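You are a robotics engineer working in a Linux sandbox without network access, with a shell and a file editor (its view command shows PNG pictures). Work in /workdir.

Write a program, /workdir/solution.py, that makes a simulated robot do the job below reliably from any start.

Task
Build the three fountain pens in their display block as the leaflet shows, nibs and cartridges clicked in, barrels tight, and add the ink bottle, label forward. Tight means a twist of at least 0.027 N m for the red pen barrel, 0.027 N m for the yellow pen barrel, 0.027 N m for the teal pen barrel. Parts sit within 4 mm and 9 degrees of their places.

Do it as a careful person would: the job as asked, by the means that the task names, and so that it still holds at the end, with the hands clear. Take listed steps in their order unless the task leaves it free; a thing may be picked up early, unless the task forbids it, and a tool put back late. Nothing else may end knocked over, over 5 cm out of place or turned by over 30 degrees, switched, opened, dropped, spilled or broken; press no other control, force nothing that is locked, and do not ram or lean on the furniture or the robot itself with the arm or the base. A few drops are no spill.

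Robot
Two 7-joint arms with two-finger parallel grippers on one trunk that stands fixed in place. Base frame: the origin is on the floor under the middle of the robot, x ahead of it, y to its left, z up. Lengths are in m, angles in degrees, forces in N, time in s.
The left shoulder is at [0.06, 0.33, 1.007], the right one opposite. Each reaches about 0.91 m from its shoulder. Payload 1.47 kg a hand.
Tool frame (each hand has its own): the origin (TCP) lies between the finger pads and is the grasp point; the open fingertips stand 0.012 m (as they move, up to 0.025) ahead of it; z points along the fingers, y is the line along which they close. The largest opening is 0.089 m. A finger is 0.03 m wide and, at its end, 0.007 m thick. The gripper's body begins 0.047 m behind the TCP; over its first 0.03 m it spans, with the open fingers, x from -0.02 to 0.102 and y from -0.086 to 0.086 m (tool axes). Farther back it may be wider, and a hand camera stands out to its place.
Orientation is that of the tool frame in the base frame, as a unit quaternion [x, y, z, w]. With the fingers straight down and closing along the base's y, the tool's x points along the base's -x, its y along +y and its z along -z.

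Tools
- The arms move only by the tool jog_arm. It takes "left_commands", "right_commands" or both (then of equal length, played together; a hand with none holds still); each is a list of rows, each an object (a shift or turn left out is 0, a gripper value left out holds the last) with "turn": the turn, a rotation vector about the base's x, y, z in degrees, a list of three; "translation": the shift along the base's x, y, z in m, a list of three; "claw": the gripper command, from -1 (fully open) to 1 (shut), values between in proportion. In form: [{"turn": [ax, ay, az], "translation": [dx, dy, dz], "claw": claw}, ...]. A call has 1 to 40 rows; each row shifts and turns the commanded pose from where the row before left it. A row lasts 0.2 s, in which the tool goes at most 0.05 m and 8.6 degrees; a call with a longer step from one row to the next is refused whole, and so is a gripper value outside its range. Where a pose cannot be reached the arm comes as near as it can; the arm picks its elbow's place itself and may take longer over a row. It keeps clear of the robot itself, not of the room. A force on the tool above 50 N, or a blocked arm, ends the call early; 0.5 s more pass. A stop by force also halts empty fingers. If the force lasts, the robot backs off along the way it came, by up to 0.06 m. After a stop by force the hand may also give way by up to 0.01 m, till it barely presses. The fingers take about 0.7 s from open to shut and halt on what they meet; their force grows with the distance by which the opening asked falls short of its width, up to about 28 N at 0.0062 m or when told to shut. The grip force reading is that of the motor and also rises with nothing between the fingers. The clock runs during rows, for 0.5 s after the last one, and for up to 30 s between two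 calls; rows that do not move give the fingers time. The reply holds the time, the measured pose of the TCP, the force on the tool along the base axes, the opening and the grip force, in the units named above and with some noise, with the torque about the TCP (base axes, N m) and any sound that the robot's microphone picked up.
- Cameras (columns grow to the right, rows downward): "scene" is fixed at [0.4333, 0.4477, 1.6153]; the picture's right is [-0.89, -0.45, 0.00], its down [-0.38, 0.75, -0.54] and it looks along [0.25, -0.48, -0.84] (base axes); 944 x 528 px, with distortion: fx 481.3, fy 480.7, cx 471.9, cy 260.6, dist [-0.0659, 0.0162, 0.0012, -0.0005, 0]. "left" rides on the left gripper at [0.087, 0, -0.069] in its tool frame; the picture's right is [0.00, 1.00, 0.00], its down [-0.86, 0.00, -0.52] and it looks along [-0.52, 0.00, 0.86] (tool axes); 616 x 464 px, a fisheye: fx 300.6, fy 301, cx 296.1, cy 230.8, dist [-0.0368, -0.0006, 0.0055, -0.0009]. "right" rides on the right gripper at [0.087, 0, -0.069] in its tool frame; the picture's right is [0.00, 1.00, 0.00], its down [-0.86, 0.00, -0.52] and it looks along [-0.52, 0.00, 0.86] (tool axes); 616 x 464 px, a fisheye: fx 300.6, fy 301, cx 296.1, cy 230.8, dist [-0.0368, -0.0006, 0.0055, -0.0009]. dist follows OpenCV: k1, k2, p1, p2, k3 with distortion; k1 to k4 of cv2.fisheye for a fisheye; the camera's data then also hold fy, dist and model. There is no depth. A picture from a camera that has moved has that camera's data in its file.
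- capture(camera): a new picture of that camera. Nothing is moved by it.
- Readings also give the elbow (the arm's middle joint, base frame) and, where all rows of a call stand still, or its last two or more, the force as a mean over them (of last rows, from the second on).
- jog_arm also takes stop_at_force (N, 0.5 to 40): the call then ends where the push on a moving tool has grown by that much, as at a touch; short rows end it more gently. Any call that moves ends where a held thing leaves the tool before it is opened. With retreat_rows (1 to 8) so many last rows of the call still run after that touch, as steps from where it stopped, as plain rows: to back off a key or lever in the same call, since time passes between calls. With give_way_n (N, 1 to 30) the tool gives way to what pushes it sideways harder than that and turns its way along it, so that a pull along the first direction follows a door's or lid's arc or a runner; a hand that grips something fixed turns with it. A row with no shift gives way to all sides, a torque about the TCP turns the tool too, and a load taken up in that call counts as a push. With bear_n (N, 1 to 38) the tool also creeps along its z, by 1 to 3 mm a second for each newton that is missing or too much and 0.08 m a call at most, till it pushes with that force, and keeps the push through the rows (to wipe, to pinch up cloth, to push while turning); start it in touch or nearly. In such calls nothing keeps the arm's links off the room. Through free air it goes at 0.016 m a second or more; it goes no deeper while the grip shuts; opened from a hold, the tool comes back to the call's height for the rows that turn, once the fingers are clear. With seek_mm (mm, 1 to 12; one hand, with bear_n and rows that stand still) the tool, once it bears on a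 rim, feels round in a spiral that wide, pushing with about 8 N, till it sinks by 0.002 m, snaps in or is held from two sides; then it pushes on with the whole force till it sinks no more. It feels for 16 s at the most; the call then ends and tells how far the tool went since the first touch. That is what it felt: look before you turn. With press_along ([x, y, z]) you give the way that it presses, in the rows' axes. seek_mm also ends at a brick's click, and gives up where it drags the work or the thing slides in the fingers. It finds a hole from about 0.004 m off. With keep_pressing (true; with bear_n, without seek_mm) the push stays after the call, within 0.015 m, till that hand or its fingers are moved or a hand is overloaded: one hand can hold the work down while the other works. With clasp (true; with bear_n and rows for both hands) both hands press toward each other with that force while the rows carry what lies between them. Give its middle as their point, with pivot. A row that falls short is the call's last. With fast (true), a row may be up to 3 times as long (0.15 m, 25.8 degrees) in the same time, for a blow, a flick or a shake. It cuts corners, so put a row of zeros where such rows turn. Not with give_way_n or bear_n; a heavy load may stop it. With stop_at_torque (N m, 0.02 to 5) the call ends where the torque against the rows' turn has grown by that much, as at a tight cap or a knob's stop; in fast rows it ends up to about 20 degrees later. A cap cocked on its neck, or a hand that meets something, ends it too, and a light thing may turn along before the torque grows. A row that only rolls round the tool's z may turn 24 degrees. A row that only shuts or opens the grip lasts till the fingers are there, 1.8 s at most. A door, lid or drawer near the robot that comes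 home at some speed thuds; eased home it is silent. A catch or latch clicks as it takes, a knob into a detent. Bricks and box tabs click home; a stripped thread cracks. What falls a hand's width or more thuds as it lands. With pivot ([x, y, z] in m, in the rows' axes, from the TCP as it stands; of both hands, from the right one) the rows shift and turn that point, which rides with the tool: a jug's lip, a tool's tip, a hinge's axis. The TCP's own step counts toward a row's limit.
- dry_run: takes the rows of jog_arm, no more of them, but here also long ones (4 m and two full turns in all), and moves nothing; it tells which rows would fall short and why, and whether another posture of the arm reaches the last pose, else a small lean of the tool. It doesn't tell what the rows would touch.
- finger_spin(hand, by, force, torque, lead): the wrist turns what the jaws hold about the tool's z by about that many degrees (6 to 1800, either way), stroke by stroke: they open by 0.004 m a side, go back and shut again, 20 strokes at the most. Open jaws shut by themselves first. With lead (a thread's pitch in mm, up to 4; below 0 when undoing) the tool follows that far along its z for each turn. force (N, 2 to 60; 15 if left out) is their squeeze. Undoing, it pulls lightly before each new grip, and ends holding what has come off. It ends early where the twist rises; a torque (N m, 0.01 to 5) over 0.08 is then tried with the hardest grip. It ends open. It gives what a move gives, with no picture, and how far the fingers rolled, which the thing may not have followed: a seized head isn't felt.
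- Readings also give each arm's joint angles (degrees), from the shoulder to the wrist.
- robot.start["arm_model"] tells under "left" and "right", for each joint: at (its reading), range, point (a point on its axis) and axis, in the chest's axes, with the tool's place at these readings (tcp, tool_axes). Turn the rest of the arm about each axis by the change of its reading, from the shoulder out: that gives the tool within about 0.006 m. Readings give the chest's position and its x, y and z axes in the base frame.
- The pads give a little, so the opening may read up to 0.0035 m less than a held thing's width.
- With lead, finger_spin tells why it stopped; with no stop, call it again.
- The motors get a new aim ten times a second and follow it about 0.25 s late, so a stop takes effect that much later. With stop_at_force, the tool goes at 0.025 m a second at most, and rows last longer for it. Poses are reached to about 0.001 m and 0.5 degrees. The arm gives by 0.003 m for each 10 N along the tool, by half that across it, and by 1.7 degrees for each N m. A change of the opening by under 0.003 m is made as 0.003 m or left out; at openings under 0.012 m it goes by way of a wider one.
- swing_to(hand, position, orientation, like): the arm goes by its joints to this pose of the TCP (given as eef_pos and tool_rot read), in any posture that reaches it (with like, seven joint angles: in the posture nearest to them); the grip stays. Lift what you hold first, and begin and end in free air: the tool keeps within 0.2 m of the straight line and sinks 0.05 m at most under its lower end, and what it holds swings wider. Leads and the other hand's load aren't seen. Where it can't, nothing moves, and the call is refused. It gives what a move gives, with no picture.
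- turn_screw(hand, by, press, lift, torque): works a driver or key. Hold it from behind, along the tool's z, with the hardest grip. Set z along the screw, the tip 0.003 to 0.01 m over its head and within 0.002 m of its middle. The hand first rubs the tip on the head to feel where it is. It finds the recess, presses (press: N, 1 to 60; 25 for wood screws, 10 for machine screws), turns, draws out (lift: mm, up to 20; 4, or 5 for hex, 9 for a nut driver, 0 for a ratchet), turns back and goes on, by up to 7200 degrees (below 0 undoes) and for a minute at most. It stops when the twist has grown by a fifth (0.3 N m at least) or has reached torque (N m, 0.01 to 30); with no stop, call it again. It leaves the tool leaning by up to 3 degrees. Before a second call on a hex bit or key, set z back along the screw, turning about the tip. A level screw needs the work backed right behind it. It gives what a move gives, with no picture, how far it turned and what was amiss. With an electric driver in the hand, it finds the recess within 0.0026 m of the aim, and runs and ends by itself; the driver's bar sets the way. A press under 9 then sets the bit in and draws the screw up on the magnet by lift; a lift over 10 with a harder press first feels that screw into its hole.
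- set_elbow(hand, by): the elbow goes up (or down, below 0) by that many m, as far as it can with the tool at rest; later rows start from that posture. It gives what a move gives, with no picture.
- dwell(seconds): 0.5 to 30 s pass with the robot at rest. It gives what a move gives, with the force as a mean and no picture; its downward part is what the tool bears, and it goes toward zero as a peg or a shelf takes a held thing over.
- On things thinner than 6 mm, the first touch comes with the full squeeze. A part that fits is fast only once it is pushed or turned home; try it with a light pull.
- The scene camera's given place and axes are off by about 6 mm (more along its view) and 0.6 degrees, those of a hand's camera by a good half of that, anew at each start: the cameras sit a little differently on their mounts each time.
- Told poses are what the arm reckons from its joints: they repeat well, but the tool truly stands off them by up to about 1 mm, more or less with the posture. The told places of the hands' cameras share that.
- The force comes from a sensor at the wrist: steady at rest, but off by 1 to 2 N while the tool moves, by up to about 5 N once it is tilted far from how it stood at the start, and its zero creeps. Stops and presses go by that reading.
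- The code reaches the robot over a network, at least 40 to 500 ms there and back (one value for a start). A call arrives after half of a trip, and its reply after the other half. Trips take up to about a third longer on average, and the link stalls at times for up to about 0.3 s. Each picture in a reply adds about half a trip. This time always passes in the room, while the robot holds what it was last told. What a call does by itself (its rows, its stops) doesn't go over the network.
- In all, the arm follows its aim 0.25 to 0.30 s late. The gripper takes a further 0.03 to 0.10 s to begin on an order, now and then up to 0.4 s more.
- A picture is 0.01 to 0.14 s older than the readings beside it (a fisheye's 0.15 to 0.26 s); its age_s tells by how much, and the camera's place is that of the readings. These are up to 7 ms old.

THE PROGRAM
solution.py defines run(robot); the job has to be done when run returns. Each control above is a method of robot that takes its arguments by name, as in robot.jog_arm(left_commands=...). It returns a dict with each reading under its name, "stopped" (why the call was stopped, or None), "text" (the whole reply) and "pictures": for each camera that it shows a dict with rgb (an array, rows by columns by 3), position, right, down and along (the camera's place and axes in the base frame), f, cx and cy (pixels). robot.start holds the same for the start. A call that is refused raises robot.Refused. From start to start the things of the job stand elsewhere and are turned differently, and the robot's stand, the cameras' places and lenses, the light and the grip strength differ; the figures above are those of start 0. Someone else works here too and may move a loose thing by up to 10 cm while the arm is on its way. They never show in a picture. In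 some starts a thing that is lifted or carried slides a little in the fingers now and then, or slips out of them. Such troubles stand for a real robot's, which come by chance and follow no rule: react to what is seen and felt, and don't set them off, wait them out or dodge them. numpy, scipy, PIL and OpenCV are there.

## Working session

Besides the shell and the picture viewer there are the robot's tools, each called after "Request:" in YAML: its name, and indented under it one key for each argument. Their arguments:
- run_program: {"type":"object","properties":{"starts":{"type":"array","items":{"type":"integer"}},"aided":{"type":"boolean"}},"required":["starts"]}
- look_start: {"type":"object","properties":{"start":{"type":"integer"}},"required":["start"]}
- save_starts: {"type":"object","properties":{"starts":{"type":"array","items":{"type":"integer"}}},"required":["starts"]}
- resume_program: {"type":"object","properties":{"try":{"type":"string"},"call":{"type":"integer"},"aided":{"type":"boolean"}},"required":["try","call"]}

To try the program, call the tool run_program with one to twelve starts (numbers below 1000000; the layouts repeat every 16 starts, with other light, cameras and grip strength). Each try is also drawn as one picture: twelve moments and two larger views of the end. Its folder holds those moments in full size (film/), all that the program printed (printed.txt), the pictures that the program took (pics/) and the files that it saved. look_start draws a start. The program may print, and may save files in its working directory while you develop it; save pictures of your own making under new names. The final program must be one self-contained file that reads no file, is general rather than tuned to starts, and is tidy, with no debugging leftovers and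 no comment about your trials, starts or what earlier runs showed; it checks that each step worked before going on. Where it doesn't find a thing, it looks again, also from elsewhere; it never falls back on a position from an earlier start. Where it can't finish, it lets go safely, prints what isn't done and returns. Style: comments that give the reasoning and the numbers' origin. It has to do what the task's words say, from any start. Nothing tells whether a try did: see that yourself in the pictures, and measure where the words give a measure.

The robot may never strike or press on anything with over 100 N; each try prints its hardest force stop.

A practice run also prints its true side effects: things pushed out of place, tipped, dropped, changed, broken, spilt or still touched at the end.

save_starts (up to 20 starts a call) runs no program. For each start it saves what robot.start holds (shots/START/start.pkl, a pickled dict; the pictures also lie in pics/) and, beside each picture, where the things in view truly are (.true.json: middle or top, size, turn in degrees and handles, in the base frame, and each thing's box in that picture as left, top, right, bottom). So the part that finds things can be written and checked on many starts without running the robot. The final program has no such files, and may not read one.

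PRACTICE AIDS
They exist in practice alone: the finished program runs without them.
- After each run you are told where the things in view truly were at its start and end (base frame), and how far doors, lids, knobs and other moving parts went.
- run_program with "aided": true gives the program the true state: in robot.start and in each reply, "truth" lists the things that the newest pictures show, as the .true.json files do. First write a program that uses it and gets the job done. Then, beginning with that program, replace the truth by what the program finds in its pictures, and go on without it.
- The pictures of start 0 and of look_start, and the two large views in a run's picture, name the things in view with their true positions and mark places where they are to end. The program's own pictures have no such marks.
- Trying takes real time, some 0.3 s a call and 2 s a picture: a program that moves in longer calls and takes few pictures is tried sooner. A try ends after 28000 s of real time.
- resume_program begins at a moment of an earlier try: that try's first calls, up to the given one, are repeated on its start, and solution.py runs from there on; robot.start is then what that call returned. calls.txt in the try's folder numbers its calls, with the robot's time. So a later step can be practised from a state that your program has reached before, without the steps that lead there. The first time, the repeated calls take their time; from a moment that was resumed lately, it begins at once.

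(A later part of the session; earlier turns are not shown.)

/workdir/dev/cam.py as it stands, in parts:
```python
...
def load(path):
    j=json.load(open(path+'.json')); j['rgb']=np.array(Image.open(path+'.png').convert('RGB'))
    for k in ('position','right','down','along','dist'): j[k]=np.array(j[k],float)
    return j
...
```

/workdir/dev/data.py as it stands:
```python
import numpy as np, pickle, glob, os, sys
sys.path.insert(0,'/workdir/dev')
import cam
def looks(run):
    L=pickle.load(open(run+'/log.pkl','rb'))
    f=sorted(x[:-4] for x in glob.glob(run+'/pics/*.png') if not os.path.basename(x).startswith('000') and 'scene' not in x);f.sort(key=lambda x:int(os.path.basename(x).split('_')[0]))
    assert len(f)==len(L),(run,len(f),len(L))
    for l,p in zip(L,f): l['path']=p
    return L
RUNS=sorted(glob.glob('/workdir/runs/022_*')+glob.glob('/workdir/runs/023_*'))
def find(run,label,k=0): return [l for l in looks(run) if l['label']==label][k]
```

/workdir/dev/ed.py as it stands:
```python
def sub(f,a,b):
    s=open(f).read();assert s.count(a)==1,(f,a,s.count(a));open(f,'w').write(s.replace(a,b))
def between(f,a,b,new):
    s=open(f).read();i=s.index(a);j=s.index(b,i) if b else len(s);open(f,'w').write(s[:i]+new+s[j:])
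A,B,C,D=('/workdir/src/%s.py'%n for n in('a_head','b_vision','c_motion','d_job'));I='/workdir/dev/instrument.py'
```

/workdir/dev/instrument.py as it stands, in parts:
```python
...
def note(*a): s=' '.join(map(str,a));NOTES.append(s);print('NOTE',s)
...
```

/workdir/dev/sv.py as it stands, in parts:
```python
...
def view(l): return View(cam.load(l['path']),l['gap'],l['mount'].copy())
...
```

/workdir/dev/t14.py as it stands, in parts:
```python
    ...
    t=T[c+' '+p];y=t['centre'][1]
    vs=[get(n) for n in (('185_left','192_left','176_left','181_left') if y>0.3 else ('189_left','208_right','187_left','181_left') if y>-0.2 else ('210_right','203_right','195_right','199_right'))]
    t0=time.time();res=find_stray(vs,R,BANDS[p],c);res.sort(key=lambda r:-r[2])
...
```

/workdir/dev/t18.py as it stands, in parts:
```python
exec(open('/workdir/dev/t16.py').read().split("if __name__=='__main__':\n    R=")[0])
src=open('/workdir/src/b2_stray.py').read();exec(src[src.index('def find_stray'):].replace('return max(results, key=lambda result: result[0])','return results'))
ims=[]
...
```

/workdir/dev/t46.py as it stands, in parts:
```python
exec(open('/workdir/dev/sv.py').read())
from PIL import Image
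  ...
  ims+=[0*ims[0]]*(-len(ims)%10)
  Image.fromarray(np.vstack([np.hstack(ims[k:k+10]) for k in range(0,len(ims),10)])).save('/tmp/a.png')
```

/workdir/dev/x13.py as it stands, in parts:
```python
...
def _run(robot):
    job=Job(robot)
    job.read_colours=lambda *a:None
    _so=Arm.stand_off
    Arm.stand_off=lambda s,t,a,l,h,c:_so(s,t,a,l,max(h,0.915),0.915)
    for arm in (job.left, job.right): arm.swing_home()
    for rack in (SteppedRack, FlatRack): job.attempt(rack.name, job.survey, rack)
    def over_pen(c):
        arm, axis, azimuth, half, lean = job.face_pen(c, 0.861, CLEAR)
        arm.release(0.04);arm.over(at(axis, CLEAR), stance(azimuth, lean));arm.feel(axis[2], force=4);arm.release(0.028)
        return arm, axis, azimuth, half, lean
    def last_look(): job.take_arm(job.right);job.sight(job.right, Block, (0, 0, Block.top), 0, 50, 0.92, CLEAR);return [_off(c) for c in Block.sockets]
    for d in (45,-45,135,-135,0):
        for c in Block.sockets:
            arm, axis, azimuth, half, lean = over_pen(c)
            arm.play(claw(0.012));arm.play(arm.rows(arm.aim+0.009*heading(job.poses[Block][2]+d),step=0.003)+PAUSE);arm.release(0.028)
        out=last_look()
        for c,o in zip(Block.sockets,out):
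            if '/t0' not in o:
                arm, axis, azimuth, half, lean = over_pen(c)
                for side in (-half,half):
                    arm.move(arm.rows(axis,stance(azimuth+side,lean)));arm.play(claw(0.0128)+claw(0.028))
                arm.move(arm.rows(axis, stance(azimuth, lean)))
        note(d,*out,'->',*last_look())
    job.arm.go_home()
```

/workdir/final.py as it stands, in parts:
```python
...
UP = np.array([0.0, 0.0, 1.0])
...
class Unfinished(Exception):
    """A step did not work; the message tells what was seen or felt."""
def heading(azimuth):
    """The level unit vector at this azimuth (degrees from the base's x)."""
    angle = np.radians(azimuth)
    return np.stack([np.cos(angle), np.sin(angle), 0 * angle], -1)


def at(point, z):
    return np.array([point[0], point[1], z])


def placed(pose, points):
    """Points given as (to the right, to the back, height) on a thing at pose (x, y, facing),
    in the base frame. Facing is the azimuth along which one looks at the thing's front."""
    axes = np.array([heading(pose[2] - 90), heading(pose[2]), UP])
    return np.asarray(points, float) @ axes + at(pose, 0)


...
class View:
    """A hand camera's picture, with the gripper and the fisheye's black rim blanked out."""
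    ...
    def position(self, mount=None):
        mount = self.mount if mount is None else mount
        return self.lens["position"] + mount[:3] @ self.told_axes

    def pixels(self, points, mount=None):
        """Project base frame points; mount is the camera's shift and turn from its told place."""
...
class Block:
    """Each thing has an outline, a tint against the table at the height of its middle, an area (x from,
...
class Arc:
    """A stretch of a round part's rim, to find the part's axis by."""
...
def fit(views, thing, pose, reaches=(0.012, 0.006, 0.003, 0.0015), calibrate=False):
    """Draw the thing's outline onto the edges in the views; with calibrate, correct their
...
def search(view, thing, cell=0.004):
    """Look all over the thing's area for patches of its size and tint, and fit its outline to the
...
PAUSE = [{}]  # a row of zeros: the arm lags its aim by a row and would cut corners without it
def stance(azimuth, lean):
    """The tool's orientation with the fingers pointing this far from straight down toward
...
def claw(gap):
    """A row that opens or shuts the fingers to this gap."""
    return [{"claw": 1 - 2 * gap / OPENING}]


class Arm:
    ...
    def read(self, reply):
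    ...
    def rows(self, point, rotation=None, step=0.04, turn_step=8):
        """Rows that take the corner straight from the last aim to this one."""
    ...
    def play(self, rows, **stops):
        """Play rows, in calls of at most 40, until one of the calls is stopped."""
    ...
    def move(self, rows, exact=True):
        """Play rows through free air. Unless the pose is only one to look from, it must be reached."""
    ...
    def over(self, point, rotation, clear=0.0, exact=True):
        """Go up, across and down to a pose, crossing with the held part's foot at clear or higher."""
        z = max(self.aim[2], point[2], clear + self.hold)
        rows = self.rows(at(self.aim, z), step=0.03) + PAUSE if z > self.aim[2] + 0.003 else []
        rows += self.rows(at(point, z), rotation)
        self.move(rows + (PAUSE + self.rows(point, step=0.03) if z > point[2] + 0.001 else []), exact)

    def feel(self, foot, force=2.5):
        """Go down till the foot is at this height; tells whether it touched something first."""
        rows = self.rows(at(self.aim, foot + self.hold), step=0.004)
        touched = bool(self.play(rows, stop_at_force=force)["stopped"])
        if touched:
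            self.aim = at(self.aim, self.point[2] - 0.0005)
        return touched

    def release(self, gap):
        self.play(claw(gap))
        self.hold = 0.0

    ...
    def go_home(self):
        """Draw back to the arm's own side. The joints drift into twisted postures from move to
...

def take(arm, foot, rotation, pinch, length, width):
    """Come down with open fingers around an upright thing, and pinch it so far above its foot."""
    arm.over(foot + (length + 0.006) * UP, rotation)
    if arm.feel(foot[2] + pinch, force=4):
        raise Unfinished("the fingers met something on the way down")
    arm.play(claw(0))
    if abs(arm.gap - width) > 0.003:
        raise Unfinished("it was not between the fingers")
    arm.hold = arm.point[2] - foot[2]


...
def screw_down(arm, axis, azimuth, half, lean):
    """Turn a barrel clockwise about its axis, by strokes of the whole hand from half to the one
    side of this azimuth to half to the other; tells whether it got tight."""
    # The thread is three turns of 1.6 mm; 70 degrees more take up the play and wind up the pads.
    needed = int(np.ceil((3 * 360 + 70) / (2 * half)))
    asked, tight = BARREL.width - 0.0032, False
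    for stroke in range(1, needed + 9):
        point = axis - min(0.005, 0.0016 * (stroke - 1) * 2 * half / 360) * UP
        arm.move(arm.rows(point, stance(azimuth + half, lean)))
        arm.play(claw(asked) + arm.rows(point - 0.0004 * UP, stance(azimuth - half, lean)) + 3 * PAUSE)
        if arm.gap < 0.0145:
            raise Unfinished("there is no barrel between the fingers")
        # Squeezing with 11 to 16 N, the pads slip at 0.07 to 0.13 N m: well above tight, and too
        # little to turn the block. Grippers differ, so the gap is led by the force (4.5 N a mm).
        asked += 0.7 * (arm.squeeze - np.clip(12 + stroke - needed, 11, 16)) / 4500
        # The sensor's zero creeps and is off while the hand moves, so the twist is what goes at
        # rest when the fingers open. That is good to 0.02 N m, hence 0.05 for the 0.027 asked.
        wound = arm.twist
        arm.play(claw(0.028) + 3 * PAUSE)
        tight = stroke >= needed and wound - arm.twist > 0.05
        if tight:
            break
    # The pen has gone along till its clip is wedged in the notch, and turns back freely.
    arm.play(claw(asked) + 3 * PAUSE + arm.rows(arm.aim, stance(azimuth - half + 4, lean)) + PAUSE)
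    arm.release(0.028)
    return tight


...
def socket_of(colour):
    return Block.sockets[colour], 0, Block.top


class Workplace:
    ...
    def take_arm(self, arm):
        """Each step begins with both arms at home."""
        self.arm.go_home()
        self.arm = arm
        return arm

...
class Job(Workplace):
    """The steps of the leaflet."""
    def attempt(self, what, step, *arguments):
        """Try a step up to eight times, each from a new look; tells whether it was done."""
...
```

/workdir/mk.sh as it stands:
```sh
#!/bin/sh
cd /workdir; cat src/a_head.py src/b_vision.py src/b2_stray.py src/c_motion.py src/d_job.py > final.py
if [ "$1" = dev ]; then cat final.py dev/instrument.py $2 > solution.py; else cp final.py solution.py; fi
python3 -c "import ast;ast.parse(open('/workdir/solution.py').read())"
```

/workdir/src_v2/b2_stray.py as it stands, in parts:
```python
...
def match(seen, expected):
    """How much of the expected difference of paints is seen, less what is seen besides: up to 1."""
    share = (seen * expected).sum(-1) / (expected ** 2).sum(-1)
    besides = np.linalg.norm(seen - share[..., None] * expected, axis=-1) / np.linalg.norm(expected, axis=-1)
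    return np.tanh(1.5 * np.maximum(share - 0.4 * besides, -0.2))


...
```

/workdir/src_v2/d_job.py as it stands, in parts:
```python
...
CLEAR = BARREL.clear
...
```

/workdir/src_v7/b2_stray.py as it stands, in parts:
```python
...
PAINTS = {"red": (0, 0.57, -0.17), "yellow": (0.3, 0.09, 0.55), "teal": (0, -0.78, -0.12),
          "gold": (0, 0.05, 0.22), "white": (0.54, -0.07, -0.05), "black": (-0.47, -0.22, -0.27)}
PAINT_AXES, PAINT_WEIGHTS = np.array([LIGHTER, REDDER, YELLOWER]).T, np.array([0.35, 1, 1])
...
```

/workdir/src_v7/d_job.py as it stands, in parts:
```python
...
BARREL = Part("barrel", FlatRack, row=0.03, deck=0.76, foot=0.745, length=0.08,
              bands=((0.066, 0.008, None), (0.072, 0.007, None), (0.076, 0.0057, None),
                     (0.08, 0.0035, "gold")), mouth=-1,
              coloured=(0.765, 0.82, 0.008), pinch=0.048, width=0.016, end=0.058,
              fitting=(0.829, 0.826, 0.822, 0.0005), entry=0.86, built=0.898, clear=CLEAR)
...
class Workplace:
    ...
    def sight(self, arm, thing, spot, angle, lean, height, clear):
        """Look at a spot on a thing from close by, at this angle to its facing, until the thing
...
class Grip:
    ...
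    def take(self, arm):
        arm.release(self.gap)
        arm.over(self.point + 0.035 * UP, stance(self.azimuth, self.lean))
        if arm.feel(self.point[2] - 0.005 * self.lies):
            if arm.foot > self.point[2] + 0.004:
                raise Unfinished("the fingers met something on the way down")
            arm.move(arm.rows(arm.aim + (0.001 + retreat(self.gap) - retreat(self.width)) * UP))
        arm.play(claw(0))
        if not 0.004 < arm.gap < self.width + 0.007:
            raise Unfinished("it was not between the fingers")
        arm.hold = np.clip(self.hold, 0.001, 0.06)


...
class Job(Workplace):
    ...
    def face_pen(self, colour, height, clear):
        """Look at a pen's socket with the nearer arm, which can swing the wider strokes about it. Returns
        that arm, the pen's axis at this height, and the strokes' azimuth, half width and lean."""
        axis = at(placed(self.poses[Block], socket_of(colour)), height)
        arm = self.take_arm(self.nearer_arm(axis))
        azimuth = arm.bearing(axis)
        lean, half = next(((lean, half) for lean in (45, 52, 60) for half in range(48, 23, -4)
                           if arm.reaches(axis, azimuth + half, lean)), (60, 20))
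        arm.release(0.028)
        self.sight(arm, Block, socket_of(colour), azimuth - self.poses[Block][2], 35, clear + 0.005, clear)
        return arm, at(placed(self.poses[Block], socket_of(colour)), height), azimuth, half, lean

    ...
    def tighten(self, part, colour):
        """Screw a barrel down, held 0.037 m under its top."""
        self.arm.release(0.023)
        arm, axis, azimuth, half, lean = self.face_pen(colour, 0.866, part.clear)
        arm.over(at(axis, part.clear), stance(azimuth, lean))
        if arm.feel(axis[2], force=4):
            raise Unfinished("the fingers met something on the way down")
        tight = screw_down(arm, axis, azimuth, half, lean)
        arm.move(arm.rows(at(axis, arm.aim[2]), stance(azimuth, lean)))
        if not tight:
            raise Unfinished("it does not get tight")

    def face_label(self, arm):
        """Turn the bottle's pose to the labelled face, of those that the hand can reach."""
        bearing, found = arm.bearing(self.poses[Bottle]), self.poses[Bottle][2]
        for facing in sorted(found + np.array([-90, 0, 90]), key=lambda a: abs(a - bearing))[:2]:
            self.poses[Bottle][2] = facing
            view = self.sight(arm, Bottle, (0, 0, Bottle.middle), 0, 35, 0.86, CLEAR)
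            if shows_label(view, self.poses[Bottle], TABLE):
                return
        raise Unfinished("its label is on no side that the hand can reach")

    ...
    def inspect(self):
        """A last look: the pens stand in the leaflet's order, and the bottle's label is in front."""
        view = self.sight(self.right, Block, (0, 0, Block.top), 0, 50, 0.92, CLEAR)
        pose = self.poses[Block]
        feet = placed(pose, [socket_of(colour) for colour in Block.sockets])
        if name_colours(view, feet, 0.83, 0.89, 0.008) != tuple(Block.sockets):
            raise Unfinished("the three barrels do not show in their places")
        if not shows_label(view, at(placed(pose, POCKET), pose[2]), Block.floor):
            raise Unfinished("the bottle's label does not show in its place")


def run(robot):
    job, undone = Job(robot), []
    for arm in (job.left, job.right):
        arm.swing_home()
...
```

```bash
cd /workdir; python3 - <<'E'
exec(open('dev/ed.py').read());S='/workdir/src/b2_stray.py'
s=open(S).read().rstrip('\n')+'''


def stands_straight(view, foot, colour):
    """Whether a finished pen's gold tip is over its socket; the socket's play alone is 0.002 m."""
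    x, y, _ = foot - view.position()
    step = np.subtract(PAINTS["gold"], PAINTS[colour])
    rim = Arc(0.894, 0.0057, PAINT_AXES @ step / (step @ step), range(210, 331, 10))
    tip, support = fit([view], rim, at(foot, np.degrees(np.arctan2(y, x))), (0.004, 0.002, 0.0015))
    return support > 0.5 and np.linalg.norm((tip - foot)[:2]) < 0.0035


'''
open(S,'w').write(s)
between(C,'def take(arm','    arm.play(claw(0))\n    if abs(arm.gap - width)','''def come_down(arm, point, rotation, height):
    """From this height, come down with open fingers around an upright thing."""
    arm.over(at(point, height), rotation)
    if arm.feel(point[2], force=4):
        raise Unfinished("the fingers met something on the way down")


def take(arm, foot, rotation, pinch, length, width):
    """Pinch an upright thing so far above its foot."""
    come_down(arm, foot + pinch * UP, rotation, foot[2] + length + 0.006)
''')
between(C,'    # The pen has gone along till','    arm.release(0.028)\n    return tight','''    # The pen has gone along till its clip is wedged in the notch, and slipping pads roll it askew.
    # Pinched from the other side it stands upright, and it turns back freely.
    arm.move(arm.rows(arm.aim, stance(azimuth + half - 4, lean)))
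    arm.play(claw(asked) + 3 * PAUSE + arm.rows(arm.aim, stance(azimuth + half, lean)) + PAUSE)
''')
sub(D,'''        arm.over(at(axis, part.clear), stance(azimuth, lean))
        if arm.feel(axis[2], force=4):
            raise Unfinished("the fingers met something on the way down")
''','''        come_down(arm, axis, stance(azimuth, lean), part.clear)
''')
sub(D,'''    def face_label(self, arm):''','''    def straighten(self, colour):
        """A pen can stay leaning by 5 degrees in its socket. Pinched from two sides, it stands upright."""
        arm, axis, azimuth, half, lean = self.face_pen(colour, 0.872, CLEAR)
        arm.release(0.04)  # its tip may be 0.013 m off
        come_down(arm, axis, stance(azimuth, lean), CLEAR)
        for side in (-half, half):
            arm.move(arm.rows(axis, stance(azimuth + side, lean)))
            arm.play(claw(BARREL.width - 0.003) + claw(0.04))
        arm.move(arm.rows(axis, stance(azimuth, lean)))

    def face_label(self, arm):''')
sub(D,'''"""A last look: the pens stand in the leaflet's order, and the bottle's label is in front."""''','''"""A last look: the pens stand upright in the leaflet's order, and the bottle's label is in front."""''')
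sub(D,'''            raise Unfinished("the bottle's label does not show in its place")
''','''            raise Unfinished("the bottle's label does not show in its place")
        for colour, foot in zip(Block.sockets, feet):
            if not stands_straight(view, foot, colour):
                self.straighten(colour)
                raise Unfinished(f"the {colour} pen did not stand straight")
''')
sub(D,'''        view = self.sight(self.right, Block, (0, 0, Block.top), 0, 50, 0.92, CLEAR)''','''        view = self.sight(self.right, Block, (0, 0, Block.top), 0, 50, 0.92, CLEAR)''')
E
grep -n "def inspect" -A18 src/d_job.py; awk 'length>110' src/*.py
```

```text
585:    def inspect(self):
586-        """A last look: the pens stand upright in the leaflet's order, and the bottle's label is in front."""
587-        view = self.sight(self.right, Block, (0, 0, Block.top), 0, 50, 0.92, CLEAR)
588-        pose = self.poses[Block]
589-        feet = placed(pose, [socket_of(colour) for colour in Block.sockets])
590-        if name_colours(view, feet, 0.83, 0.89, 0.008) != tuple(Block.sockets):
591-            raise Unfinished("the three barrels do not show in their places")
592-        if not shows_label(view, at(placed(pose, POCKET), pose[2]), Block.floor):
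593-            raise Unfinished("the bottle's label does not show in its place")
594-        for colour, foot in zip(Block.sockets, feet):
595-            if not stands_straight(view, foot, colour):
596-                self.straighten(colour)
597-                raise Unfinished(f"the {colour} pen did not stand straight")
598-
599-
600-def run(robot):
601-    job, undone = Job(robot), []
602-    for arm in (job.left, job.right):
603-        arm.swing_home()
```

```bash
cd /workdir; python3 - <<'E'
exec(open('dev/ed.py').read())
sub(D,'''        view = self.sight(self.right, Block, (0, 0, Block.top), 0, 50, 0.92, CLEAR)''','''        view = self.sight(self.take_arm(self.right), Block, (0, 0, Block.top), 0, 50, 0.92, CLEAR)''')
s=open('dev/x13.py').read()
s=s[:s.index("    for d in (45")]+'''    for d in (0,45,-135):
        for c in Block.sockets:
            arm, axis, azimuth, half, lean = over_pen(c)
            arm.play(claw(0.012));arm.play(arm.rows(arm.aim+0.009*heading(job.poses[Block][2]+d),step=0.003)+PAUSE);arm.release(0.028)
        out=last_look()
        note(d,*out,'->',job.attempt('last look',job.inspect),*last_look())
    job.arm.go_home()
'''
open('dev/x14.py','w').write(s)
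E
./mk.sh dev dev/x14.py; cat dev/x10.py
```

```text
# ---- stop after the first cartridge
class Stop(Exception): pass
_at2=Job.attempt
def _attempt2(s,what,step,*a):
    if what=='yellow cartridge': raise Stop
    return _at2(s,what,step,*a)
Job.attempt=_attempt2
_rr2=Recovery.run
def _r2(s):
    if s.part is CARTRIDGE: s.work.arm.look();raise Stop
    return _rr2(s)
Recovery.run=_r2
SHOW=6
```

Request:
resume_program:
  try: "054_start99"
  call: 493
  aided: true

```text
start 99: the program ran to its end; ended at 1575 s after 284 calls; force stops 0; side effects: none; picture: runs/057_start99/film.png
truly, at the start (base frame, m): pen display block middle [0.739, 0.003, 0.756], turned -63.0 degrees; red pen cap middle [0.726, 0.285, 0.775], turned -57.0 degrees; yellow pen cap middle [0.759, 0.235, 0.775], turned -57.0 degrees; teal pen cap middle [0.694, 0.335, 0.775], turned -57.0 degrees; square ink bottle middle [0.555, -0.118, 0.77], turned -89.0 degrees; red nib unit middle [0.707, 0.201, 0.785], turned -57.0 degrees; red ink cartridge middle [0.67, -0.33, 0.769], turned -120.0 degrees; red pen barrel middle [0.752, -0.308, 0.785], turned -120.0 degrees; yellow nib unit middle [0.642, 0.302, 0.785], turned -57.0 degrees; yellow ink cartridge middle [0.7, -0.278, 0.769], turned -120.0 degrees; yellow pen barrel middle [0.722, -0.36, 0.785], turned -120.0 degrees; teal nib unit middle [0.674, 0.252, 0.785], turned -57.0 degrees; teal ink cartridge middle [0.729, -0.226, 0.769], turned -120.0 degrees; teal pen barrel middle [0.781, -0.256, 0.785], turned -120.0 degrees; pen parts rack middle [0.726, -0.293, 0.75], turned -120.0 degrees; pen parts rack middle [0.702, 0.269, 0.765], turned -57.0 degrees
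truly, at the end (base frame, m): pen display block middle [0.739, 0.003, 0.756], turned -63.0 degrees; red pen cap middle [0.697, 0.083, 0.781], turned -64.0 degrees; yellow pen cap middle [0.724, 0.029, 0.781], turned -66.0 degrees; teal pen cap middle [0.751, -0.024, 0.781], turned -61.0 degrees; square ink bottle middle [0.777, -0.074, 0.78], turned -63.0 degrees; red nib unit middle [0.698, 0.083, 0.808], turned -63.0 degrees; red pen barrel middle [0.698, 0.083, 0.858], turned -87.0 degrees; yellow nib unit middle [0.725, 0.029, 0.808], turned -69.0 degrees; yellow pen barrel middle [0.725, 0.029, 0.858], turned -92.0 degrees; teal nib unit middle [0.752, -0.024, 0.808], turned -59.0 degrees; teal pen barrel middle [0.752, -0.024, 0.858], turned -96.0 degrees; pen parts rack middle [0.702, 0.27, 0.765], turned -57.0 degrees; pen parts rack middle [0.726, -0.294, 0.75], turned -120.0 degrees
UNFINISHED last look inspect the red pen did not stand straight
UNFINISHED last look inspect the yellow pen did not stand straight
UNFINISHED last look inspect the teal pen did not stand straight
0 9/t6/y2 9/t6/y-1 11/t6/y1 -> True 0/t0/y2 1/t0/y-1 0/t0/y1
UNFINISHED last look inspect the yellow pen did not stand straight
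45 1/t0/y1 8/t5/y-2 1/t0/y2 -> True 1/t0/y1 1/t1/y-2 1/t0/y2
UNFINISHED last look inspect the teal pen did not stand straight
-135 0/t0/y-1 1/t0/y-3 9/t5/y2 -> True 0/t0/y-1 1/t0/y-3 1/t0/y2 go_home r 1575.3 p [ 0.5551 -0.2988  0.9942] foot 0.9942 e [ 0.1  1.2 -0.8] F [0.4, -0.3, -0.3] M [0
```

```bash
cd /workdir; cat > dev/x15.py <<'E'

# ---- stop after the caps
_at2=Job.attempt
def _attempt2(s,what,step,*a):
    if what=='teal nib': s.arm.go_home();raise SystemError
    return _at2(s,what,step,*a)
Job.attempt=_attempt2
SHOW=40
E
./mk.sh dev dev/x15.py
```

```text
(no output)
```

Request:
run_program:
  starts: [105,107]
  aided: true

```text
start 105: the program ran to its end; ended at 268 s after 143 calls; force stops 0; side effects: none; picture: runs/058_start105/film.png
truly, at the start (base frame, m): pen display block middle [0.723, 0.003, 0.756], turned -78.0 degrees; red pen cap middle [0.71, 0.291, 0.775], turned -104.0 degrees; yellow pen cap middle [0.695, 0.233, 0.775], turned -104.0 degrees; teal pen cap middle [0.724, 0.35, 0.775], turned -104.0 degrees; square ink bottle middle [0.562, -0.156, 0.77], turned -38.0 degrees; red nib unit middle [0.636, 0.248, 0.785], turned -104.0 degrees; red ink cartridge middle [0.675, -0.321, 0.769], turned -88.0 degrees; red pen barrel middle [0.733, -0.259, 0.785], turned -88.0 degrees; yellow nib unit middle [0.664, 0.364, 0.785], turned -104.0 degrees; yellow ink cartridge middle [0.673, -0.261, 0.769], turned -88.0 degrees; yellow pen barrel middle [0.735, -0.319, 0.785], turned -88.0 degrees; teal nib unit middle [0.65, 0.306, 0.785], turned -104.0 degrees; teal ink cartridge middle [0.671, -0.201, 0.769], turned -88.0 degrees; teal pen barrel middle [0.731, -0.199, 0.785], turned -88.0 degrees; pack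 of birthday cards middle [0.566, -0.87, 0.95], turned -90.0 degrees; pack of birthday cards middle [0.7, -0.737, 0.95], turned 180.0 degrees
truly, at the end (base frame, m): pen display block middle [0.723, 0.003, 0.756], turned -78.0 degrees; red pen cap middle [0.702, 0.091, 0.781], turned -76.0 degrees; yellow pen cap middle [0.714, 0.032, 0.781], turned -76.0 degrees; teal pen cap middle [0.728, -0.027, 0.781], turned -77.0 degrees; square ink bottle middle [0.562, -0.156, 0.77], turned -38.0 degrees; red nib unit middle [0.636, 0.248, 0.785], turned -104.0 degrees; red ink cartridge middle [0.675, -0.321, 0.769], turned -88.0 degrees; red pen barrel middle [0.733, -0.259, 0.785], turned -88.0 degrees; yellow nib unit middle [0.664, 0.364, 0.785], turned -104.0 degrees; yellow ink cartridge middle [0.673, -0.261, 0.769], turned -88.0 degrees; yellow pen barrel middle [0.735, -0.319, 0.785], turned -88.0 degrees; teal nib unit middle [0.65, 0.306, 0.785], turned -104.0 degrees; teal ink cartridge middle [0.671, -0.201, 0.769], turned -88.0 degrees; teal pen barrel middle [0.731, -0.199, 0.785], turned -88.0 degrees; pen parts rack middle [0.682, 0.298, 0.765], turned -104.0 degrees; pen parts rack middle [0.703, -0.26, 0.75], turned -88.0 degrees
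  saw t cap 0.72 [ 0.729 -0.027  0.78 ] az 164 tilt 1 err [ 1. -0. -1.] T -77.0 0
  saw y cap 0.70 [0.716 0.033 0.78 ] az 108 tilt 0 err [ 2.  1. -1.] T -76.0 0
  saw r cap 0.72 [0.704 0.091 0.781] az 137 tilt 3 err [ 2. -0.  0.] T -76.0 0
EXC Traceback (most recent call last):
  File "solution.py", line 1514, in run
    try: _run(Spy(robot))
         ~~~~^^^^^^^^^^^^
  File "solution.py", line 1424, in run
    if not (colour in pens and surveyed[part.rack] and job.attempt(what, job.add_part, part, colour)):

start 107: the program ran to its end; ended at 298 s after 143 calls; force stops 0; side effects: none; picture: runs/058_start107/film.png
truly, at the start (base frame, m): pen display block middle [0.749, -0.017, 0.756], turned -93.0 degrees; red pen cap middle [0.742, 0.247, 0.775], turned -74.0 degrees; yellow pen cap middle [0.759, 0.189, 0.775], turned -74.0 degrees; teal pen cap middle [0.725, 0.304, 0.775], turned -74.0 degrees; square ink bottle middle [0.572, -0.232, 0.77], turned -86.0 degrees; red nib unit middle [0.7, 0.172, 0.785], turned -74.0 degrees; red ink cartridge middle [0.675, -0.335, 0.769], turned -96.0 degrees; red pen barrel middle [0.741, -0.282, 0.785], turned -96.0 degrees; yellow nib unit middle [0.666, 0.287, 0.785], turned -74.0 degrees; yellow ink cartridge middle [0.681, -0.275, 0.769], turned -96.0 degrees; yellow pen barrel middle [0.734, -0.342, 0.785], turned -96.0 degrees; teal nib unit middle [0.683, 0.229, 0.785], turned -74.0 degrees; teal ink cartridge middle [0.688, -0.216, 0.769], turned -96.0 degrees; teal pen barrel middle [0.747, -0.222, 0.785], turned -96.0 degrees; pen parts rack middle [0.711, -0.279, 0.75], turned -96.0 degrees
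truly, at the end (base frame, m): pen display block middle [0.749, -0.017, 0.756], turned -93.0 degrees; red pen cap middle [0.751, 0.073, 0.781], turned -95.0 degrees; yellow pen cap middle [0.749, 0.013, 0.781], turned -94.0 degrees; teal pen cap middle [0.746, -0.047, 0.781], turned -94.0 degrees; square ink bottle middle [0.572, -0.232, 0.77], turned -86.0 degrees; red nib unit middle [0.7, 0.172, 0.785], turned -74.0 degrees; red ink cartridge middle [0.675, -0.335, 0.769], turned -96.0 degrees; red pen barrel middle [0.741, -0.282, 0.785], turned -96.0 degrees; yellow nib unit middle [0.666, 0.287, 0.785], turned -74.0 degrees; yellow ink cartridge middle [0.681, -0.275, 0.769], turned -96.0 degrees; yellow pen barrel middle [0.734, -0.342, 0.785], turned -96.0 degrees; teal nib unit middle [0.683, 0.229, 0.785], turned -74.0 degrees; teal ink cartridge middle [0.688, -0.216, 0.769], turned -96.0 degrees; teal pen barrel middle [0.747, -0.222, 0.785], turned -96.0 degrees; pen parts rack middle [0.714, 0.238, 0.765], turned -74.0 degrees; pen parts rack middle [0.711, -0.279, 0.75], turned -96.0 degrees
  saw t cap 0.70 [ 0.748 -0.046  0.78 ] az -175 tilt 1 err [ 2.  1. -1.] T -94.0 0
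  saw y cap 0.60 [0.751 0.012 0.78 ] az 131 tilt 3 err [ 2. -1. -1.] T -94.0 0
  saw r cap 0.69 [0.753 0.073 0.781] az 165 tilt 4 err [ 2. -0.  0.] T -95.0 0
EXC Traceback (most recent call last):
  File "solution.py", line 1514, in run
    try: _run(Spy(robot))
         ~~~~^^^^^^^^^^^^
  File "solution.py", line 1424, in run
    if not (colour in pens and surveyed[part.rack] and job.attempt(what, job.add_part, part, colour)):
```

```bash
cd /workdir; ls runs/054_start107/pics/*.png | sort -V | xargs -n1 basename | sed 's/.png//;s/_left/l/;s/_right/r/' | head -50 | tr '\n' ' '; echo; ls runs/054_start105/pics/*.png | sort -V | xargs -n1 basename | sed 's/.png//;s/_left/l/;s/_right/r/' | head -110| tr '\n' ' '; echo; sed -n 48,75p runs/054_start107/calls.txt | tr '\n' ';'; echo;  sed -n 78,112p runs/054_start105/calls.txt | tr '\n' ';'
```

```text
000l 000r 000_scene 006l 010l 014l 017l 021l 025l 029l 035r 039r 043r 046r 050r 054r 058r 061r 068l 077l 086r 091r 096r 101r 107l 111r 114r 117r 121r 126r 130r 135r 140r 145r 149r 154r 195r 226r 230r 235r 239r 245r 250l 258l 266l 270l 274l 279l 285l 292l 
000l 000r 000_scene 006l 009l 013l 017l 020l 024l 028l 031l 036r 039r 043r 047r 050r 054r 058r 061r 069l 078l 087r 093r 098r 103r 109l 118l 127l 132l 137l 141l 147l 150r 154r 157r 160l 165l 170l 174l 179l 183l 188l 192l 232l 239l 242r 245r 248r 251l 256l 260l 264l 269l 273l 278l 282l 302l 306l 310l 314l 354l 357l 426l 430l 434l 439l 444l 450l 480l 485l 518l 521r 524r 527r 531l 535l 539l 543l 582l 611l 615l 619l 623l 629l 634l 641l 649l 654l 658l 662l 667l 674l 688l 695l 708l 716l 729r 736r 749r 757r 771r 778r 792r 799r 807l 857r 864r 872l 921r 928r 
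48 77.6 s dwell;49 78.0 s capture;50 80.7 s jog_arm;51 82.3 s jog_arm;52 85.0 s jog_arm;53 86.3 s dwell;54 86.7 s capture;55 89.4 s jog_arm;56 91.5 s jog_arm;57 92.8 s jog_arm;58 94.3 s jog_arm;59 97.9 s jog_arm;60 99.3 s dwell;61 99.7 s capture;62 101.9 s jog_arm;63 104.0 s jog_arm;64 105.3 s jog_arm;65 109.4 s jog_arm;66 113.5 s jog_arm;67 114.9 s dwell;68 115.2 s capture;69 118.8 s jog_arm;70 122.3 s jog_arm;71 123.7 s dwell;72 124.1 s capture;73 127.4 s jog_arm;74 131.5 s jog_arm;75 132.8 s dwell;
78 121.1 s dwell;79 121.2 s capture;80 124.8 s jog_arm;81 128.4 s jog_arm;82 129.5 s dwell;83 129.7 s capture;84 140.3 s jog_arm;85 142.2 s jog_arm;86 145.5 s jog_arm;87 146.7 s dwell;88 146.8 s capture;89 149.1 s jog_arm;90 151.0 s jog_arm;91 152.1 s jog_arm;92 153.5 s jog_arm;93 156.2 s jog_arm;94 157.4 s dwell;95 157.6 s capture;96 159.5 s jog_arm;97 161.6 s jog_arm;98 162.7 s jog_arm;99 166.2 s jog_arm;100 168.4 s swing_to;101 172.5 s jog_arm;102 173.7 s dwell;103 173.9 s capture;104 177.5 s jog_arm;105 180.8 s jog_arm;106 182.0 s dwell;107 182.2 s capture;108 185.4 s jog_arm;109 189.1 s jog_arm;110 190.3 s dwell;111 190.5 s capture;112 193.9 s jog_arm;
```

```bash
cd /workdir; cat > dev/t48.py <<'E'
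exec(open('/workdir/dev/sv.py').read())
from PIL import Image
rows=[]
for run,pose,c,ns in (('054_start107',(0.749,-0.017,-3),'teal',('077_left','086_right','091_right','096_right','101_right','121_right','126_right','130_right','135_right','154_right')),('054_start105',(0.723,0.003,12),'yellow',('118_left','127_left','132_left','137_left','141_left','165_left','170_left','174_left','179_left','188_left')),('054_start105',(0.723,0.003,12),'yellow',('192_left','232_left','239_left','256_left','260_left','264_left','269_left','273_left','278_left','282_left')),('054_start105',(0.723,0.003,12),'yellow',('302_left','310_left','354_left','357_left','430_left','434_left','439_left','480_left','531_left','535_left'))):
    ims=[]
    for n in ns:
        v=View(cam.load('runs/%s/pics/%s'%(run,n)),0.03,np.zeros(6));q=np.clip(v.pixels(at(placed(np.array(pose),socket_of(c)),0.79)).astype(int),0,[615,463])
        im=cv2.resize(np.pad(v.lens['rgb'],((50,50),(35,35),(0,0)))[q[1]:q[1]+100,q[0]:q[0]+70],None,fx=2,fy=2,interpolation=cv2.INTER_CUBIC);cv2.putText(im,n[:5],(2,12),0,0.45,(255,255,255));ims.append(im)
    rows.append(np.hstack(ims))
Image.fromarray(np.vstack(rows)).save('/tmp/a.png')
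E
python3 dev/t48.py
```

```text
(no output)
```

View /tmp/a.png

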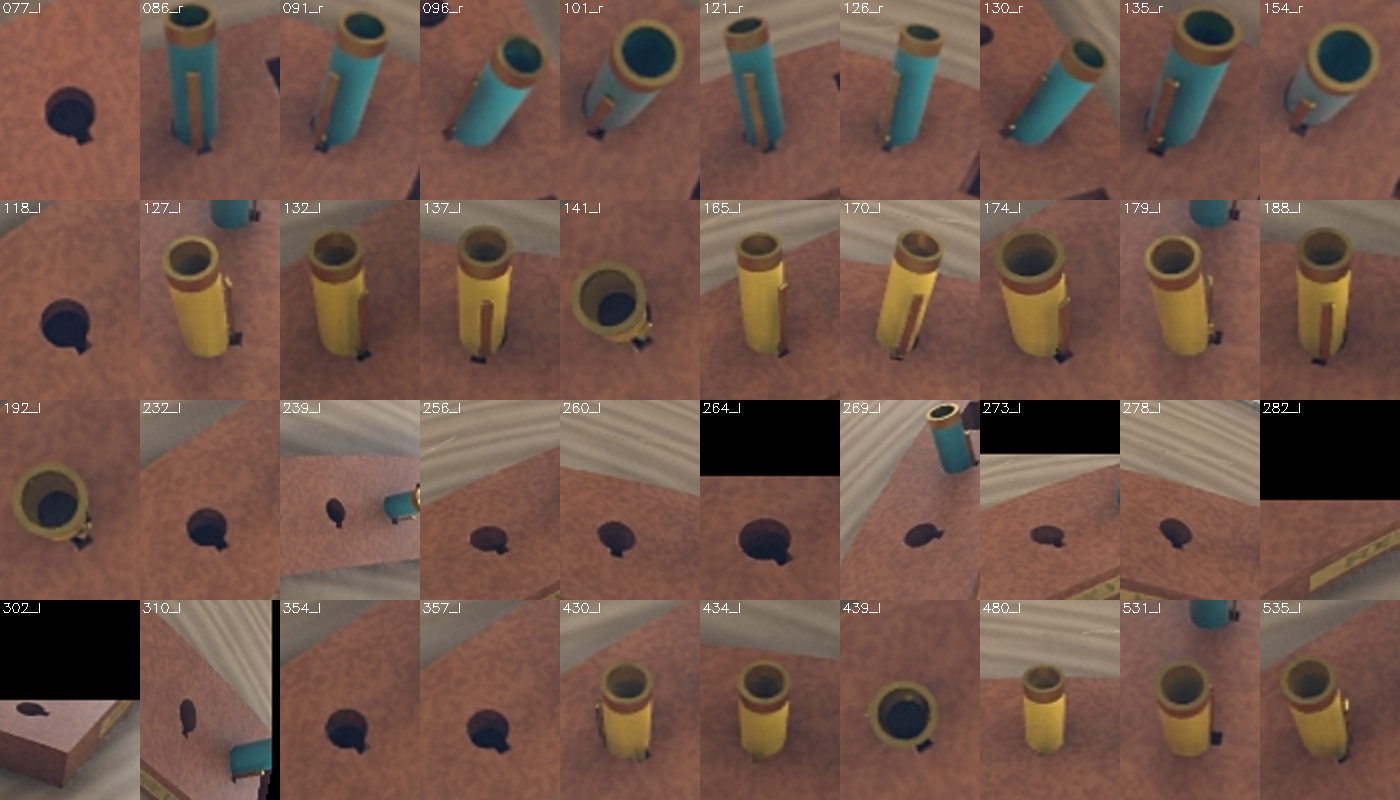

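```bash
cd /workdir; python3 - <<'E'
import glob,re,collections
n=0
for f in sorted(glob.glob('runs/0[345]*/log.txt')):
    if int(f[5:8])<37: continue
    L=open(f).read().split('\n');step='';seq=[]
    for k,l in enumerate(L):
        if l.startswith('====='): step=l
        if ' cap ' in step and re.match(r'\S*insert/peck/feel',l):
            foot=float(re.search(r'foot ([\d.]+)',l)[1]);F=re.search(r'F (\[.*?\])',l)[1];e=re.search(r' e (\[.*?\])',l)[1]
            seq.append('%.4f%s'%(foot,'S' if 'STOP' in l else ''))
            nxt=next(x for x in L[k+1:] if not x.startswith(('  ','NOTE')))
            if 'peck' not in nxt.split(' ')[0]:
                n+=1
                if len(seq)>1 or 'S' in seq[-1]:
                    saw=next((x for x in L[k+1:k+60] if 'saw' in x or 'UNFIN' in x),'')
                    print(f[5:-8],step[6:12],seq[-4:],len(seq),F,saw[5:48])
                seq=[]
print(n)
E
```

```text
040_start0 teal c ['0.7580S'] 1 [-0.5, 0.6, 1.6] UNFINISHED yellow cap add_part the held thi
040_start0 red ca ['0.7797', '0.7797'] 2 [0.2, 0.7, 0.7] UNFINISHED red cap add_part it slipped from
040_start1 teal c ['0.7579S'] 1 [-0.6, -0.8, 1.2] UNFINISHED teal cap seat the left hand fell
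040_start1 yellow ['0.7801', '0.7801'] 2 [-1.0, 0.2, 0.7] UNFINISHED yellow cap add_part it slipped f
040_start1 red ca ['0.7681S'] 1 [-1.1, -1.0, 1.0] UNFINISHED teal nib add_part the held thing
040_start2 teal c ['0.7800', '0.7800'] 2 [0.1, -0.4, 0.1] UNFINISHED teal cap add_part it slipped fro
040_start2 yellow ['0.7694S', '0.7631S'] 2 [1.1, 0.3, -1.2] 
040_start3 teal c ['0.7675S'] 1 [-0.3, 0.2, 0.1] UNFINISHED red cap add_part it slipped from
040_start3 yellow ['0.7582S'] 1 [0.3, 0.8, 0.7] UNFINISHED red cap add_part it slipped from
040_start3 red ca ['0.7794', '0.7793'] 2 [0.0, 0.2, 0.2] UNFINISHED red cap add_part it slipped from
042_start72 yellow ['0.7801', '0.7801'] 2 [-0.1, -0.1, -0.1] UNFINISHED yellow cap add_part it slipped f
042_start73 yellow ['0.7667S'] 1 [-0.6, -2.1, 0.7] 
042_start73 red ca ['0.7580S'] 1 [0.1, -0.8, 1.8] 
042_start74 yellow ['0.7581S'] 1 [-1.9, -1.4, -0.2] 
042_start74 red ca ['0.7675S'] 1 [-2.3, 0.2, -0.6] 
044_start1 red ca ['0.7579S'] 1 [-0.6, -0.3, 1.0] UNFINISHED red cap add_part it does not go 
044_start5 yellow ['0.7676S'] 1 [0.3, 0.3, -0.3] UNFINISHED yellow cap add_part it does not 
045_start75 yellow ['0.7670S'] 1 [0.0, 0.3, -0.2] UNFINISHED yellow cap add_part it does not 
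045_start75 red ca ['0.7681S'] 1 [-0.1, 0.8, 0.7] UNFINISHED red cap add_part it does not go 
045_start76 teal c ['0.7581S'] 1 [0.1, -0.2, 0.4] UNFINISHED teal cap add_part it does not go
045_start76 red ca ['0.7578S'] 1 [0.1, -0.3, -0.4] UNFINISHED red cap add_part it does not go 
045_start77 red ca ['0.7582S'] 1 [-1.6, -0.4, 0.7] UNFINISHED red cap add_part it does not go 
045_start78 yellow ['0.7578S'] 1 [-0.3, 0.4, 0.6] UNFINISHED yellow cap add_part it does not 
045_start78 red ca ['0.7677S'] 1 [0.2, -0.2, 1.1] UNFINISHED red cap add_part it does not go 
045_start79 teal c ['0.7578S'] 1 [0.4, 0.2, 1.7] UNFINISHED teal cap add_part it does not go
045_start79 red ca ['0.7630S'] 1 [0.2, 0.9, 0.9] UNFINISHED red cap add_part it does not go 
045_start80 teal c ['0.7670S'] 1 [0.3, 1.2, -1.0] UNFINISHED teal cap add_part it does not go
045_start80 yellow ['0.7670S'] 1 [0.3, 0.8, -0.5] UNFINISHED yellow cap add_part it does not 
045_start80 red ca ['0.7672S'] 1 [0.1, 1.6, -0.7] UNFINISHED red cap add_part it does not go 
045_start81 teal c ['0.7581S'] 1 [0.1, -0.1, 0.5] UNFINISHED teal cap add_part it does not go
045_start81 yellow ['0.7581S'] 1 [0.1, 0.3, 0.2] UNFINISHED yellow cap add_part it does not 
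045_start81 red ca ['0.7580S'] 1 [-0.2, 0.0, -0.1] UNFINISHED red cap add_part it does not go 
045_start82 red ca ['0.7668S'] 1 [-1.5, 0.5, 1.3] UNFINISHED red cap add_part it does not go 
045_start83 teal c ['0.7575S'] 1 [0.0, -0.3, -0.3] UNFINISHED teal cap add_part it does not go
045_start83 yellow ['0.7644S'] 1 [0.3, 0.5, -0.6] UNFINISHED yellow cap add_part it does not 
045_start84 teal c ['0.7631S'] 1 [0.2, 0.7, -0.4] UNFINISHED teal cap add_part it does not go
045_start84 yellow ['0.7671S'] 1 [-0.3, 0.1, -0.1] UNFINISHED yellow cap add_part it does not 
045_start84 red ca ['0.7682S'] 1 [0.1, -0.4, 0.0] UNFINISHED red cap add_part it does not go 
047_start10 teal c ['0.7578S'] 1 [-0.8, 0.1, 1.6]   saw t cap 0.72 [ 0.694 -0.041  0.781] az 
047_start10 yellow ['0.7668S'] 1 [-1.5, 0.3, 1.0]   saw y cap 0.61 [0.699 0.016 0.781] az 112
047_start11 teal c ['0.7669S'] 1 [-0.4, 0.0, 0.5]   saw t cap 0.72 [ 0.75  -0.048  0.78 ] az 
047_start11 yellow ['0.7680S'] 1 [-0.6, -0.3, 0.1]   saw y cap 0.57 [0.751 0.01  0.781] az 135
047_start11 red ca ['0.7666S'] 1 [-0.1, -0.4, -0.2]   saw r cap 0.68 [0.755 0.07  0.783] az 142
047_start13 teal c ['0.7665S'] 1 [0.2, 0.0, 0.1]   saw t cap 0.67 [ 0.715 -0.045  0.78 ] az 
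047_start13 yellow ['0.7579S'] 1 [0.0, -0.1, 0.1]   saw y cap 0.60 [0.71  0.014 0.781] az 120
047_start13 red ca ['0.7575S'] 1 [0.6, -1.2, 0.9]   saw r cap 0.67 [0.705 0.074 0.783] az 129
047_start2 teal c ['0.7584S'] 1 [0.2, -0.1, 0.2]   saw t cap 0.72 [ 0.703 -0.029  0.781] az 
047_start2 red ca ['0.7578S'] 1 [0.3, -1.1, 0.3]   saw r cap 0.69 [0.657 0.083 0.781] az 76 
047_start3 teal c ['0.7668S'] 1 [-0.1, 0.1, -0.1]   saw t cap 0.69 [ 0.755 -0.024  0.781] az 
047_start3 yellow ['0.7580S'] 1 [0.0, 0.5, 0.8]   saw y cap 0.58 [0.726 0.028 0.781] az 127
047_start3 red ca ['0.7579S'] 1 [-0.3, 0.2, 0.7]   saw r cap 0.68 [0.699 0.082 0.782] az 87 
047_start7 teal c ['0.7578S'] 1 [0.4, -0.3, 0.3]   saw t cap 0.70 [ 0.773 -0.043  0.782] az 
047_start7 yellow ['0.7669S'] 1 [-0.1, 0.3, -0.2]   saw y cap 0.56 [0.783 0.014 0.781] az 158
047_start7 red ca ['0.7680S'] 1 [-0.1, -0.4, 0.0]   saw r cap 0.67 [0.796 0.072 0.782] az 148
047_start8 teal c ['0.7687S'] 1 [0.9, -0.3, 0.2]   saw t cap 0.68 [ 0.711 -0.041  0.781] az 
047_start8 yellow ['0.7706S', '0.7695S', '0.7723S', '0.7688S'] 6 [0.5, -0.2, 0.6]   saw y cap 0.58 [0.684 0.01  0.78 ] az 84 
047_start8 red ca ['0.7672S'] 1 [1.9, -0.4, 0.8]   saw r cap 0.67 [0.66  0.064 0.783] az 140
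047_start9 teal c ['0.7664S'] 1 [0.0, -0.1, -0.7]   saw t cap 0.69 [ 0.731 -0.025  0.781] az 
047_start9 yellow ['0.7580S'] 1 [0.8, -0.7, 0.5]   saw y cap 0.67 [0.717 0.035 0.781] az -16
047_start9 red ca ['0.7580S'] 1 [0.9, -0.4, 0.1]   saw r cap 0.70 [0.704 0.093 0.781] az 178
050_start10 teal c ['0.7672S'] 1 [-0.7, 0.2, 1.2]   saw t cap 0.73 [ 0.693 -0.041  0.781] az 
050_start10 yellow ['0.7672S'] 1 [-0.9, 0.3, 1.4]   saw y cap 0.62 [0.701 0.016 0.782] az 139
050_start10 red ca ['0.7581S'] 1 [-0.8, 0.4, 1.5]   saw r cap 0.70 [0.709 0.076 0.782] az 155
050_start11 teal c ['0.7673S'] 1 [-0.2, 0.1, -0.3]   saw t cap 0.70 [ 0.751 -0.048  0.781] az 
050_start11 yellow ['0.7670S'] 1 [-0.2, -0.3, 0.1]   saw y cap 0.58 [0.751 0.011 0.781] az 146
050_start11 red ca ['0.7583S'] 1 [-0.3, -0.1, 0.6]   saw r cap 0.67 [0.755 0.071 0.782] az 156
050_start13 yellow ['0.7580S'] 1 [0.1, 0.3, 0.5]   saw y cap 0.63 [0.709 0.016 0.781] az 138
050_start13 red ca ['0.7572S'] 1 [0.1, -0.3, 0.2]   saw r cap 0.70 [0.704 0.075 0.782] az 144
050_start2 teal c ['0.7583S'] 1 [0.6, -0.9, 0.3]   saw t cap 0.72 [ 0.702 -0.029  0.781] az 
050_start2 yellow ['0.7581S'] 1 [0.4, -0.3, 0.1]   saw y cap 0.62 [0.678 0.027 0.78 ] az 74 
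050_start2 red ca ['0.7583S'] 1 [0.1, -0.3, -0.2]   saw r cap 0.70 [0.658 0.084 0.781] az 162
050_start3 teal c ['0.7672S'] 1 [-0.4, 0.0, 0.1]   saw t cap 0.71 [ 0.754 -0.023  0.78 ] az 
050_start3 yellow ['0.7689S'] 1 [0.2, 0.3, 0.3]   saw y cap 0.61 [0.725 0.027 0.781] az 124
050_start3 red ca ['0.7665S'] 1 [-0.4, 0.1, 0.0]   saw r cap 0.70 [0.698 0.081 0.781] az 121
050_start7 teal c ['0.7685S'] 1 [-0.1, -0.1, 0.2]   saw t cap 0.72 [ 0.771 -0.044  0.78 ] az 
050_start7 yellow ['0.7596S'] 1 [-0.1, -0.2, -0.3]   saw y cap 0.59 [0.784 0.013 0.781] az 139
050_start7 red ca ['0.7581S'] 1 [-0.1, 0.0, 0.6]   saw r cap 0.68 [0.797 0.072 0.782] az 150
050_start8 teal c ['0.7571S'] 1 [0.3, -0.3, 0.1]   saw t cap 0.69 [ 0.711 -0.041  0.782] az 
050_start8 yellow ['0.7667S'] 1 [0.8, -0.7, 0.0]   saw y cap 0.61 [0.684 0.011 0.78 ] az 154
050_start9 teal c ['0.7683S'] 1 [-0.1, -0.2, -0.2]   saw t cap 0.71 [ 0.73  -0.026  0.781] az 
050_start9 yellow ['0.7676S'] 1 [-0.5, -0.4, 0.3]   saw y cap 0.66 [0.716 0.035 0.78 ] az -11
050_start9 red ca ['0.7578S'] 1 [0.4, -0.2, 0.2]   saw r cap 0.70 [0.705 0.094 0.781] az -17
052_start85 teal c ['0.7675S'] 1 [-0.6, -0.1, 0.4]   saw t cap 0.69 [ 0.786 -0.025  0.781] az 
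052_start85 yellow ['0.7684S'] 1 [-0.3, 0.1, -0.4]   saw y cap 0.65 [0.799 0.032 0.78 ] az 118
052_start85 red ca ['0.7673S'] 1 [-0.4, -0.2, -0.6]   saw r cap 0.69 [0.813 0.091 0.781] az 162
052_start86 teal c ['0.7688S'] 1 [0.0, 0.4, -0.2]   saw t cap 0.71 [ 0.756 -0.049  0.781] az 
052_start86 yellow ['0.7681S'] 1 [-0.1, 0.2, 0.0]   saw y cap 0.59 [0.78  0.004 0.782] az 139
052_start86 red ca ['0.7680S'] 1 [-0.3, 0.4, 0.3]   saw r cap 0.67 [0.803 0.059 0.781] az 143
058_start105 teal c ['0.7581S'] 1 [-0.1, 0.0, 0.3]   saw t cap 0.72 [ 0.729 -0.027  0.78 ] az 
058_start105 red ca ['0.7576S'] 1 [-0.7, 0.2, 0.6]   saw r cap 0.72 [0.704 0.091 0.781] az 137
058_start107 yellow ['0.7577S'] 1 [-0.4, 0.0, 0.5]   saw y cap 0.60 [0.751 0.012 0.78 ] az 131
058_start107 red ca ['0.7663S'] 1 [-0.9, 0.2, -0.3]   saw r cap 0.69 [0.753 0.073 0.781] az 165
110
```

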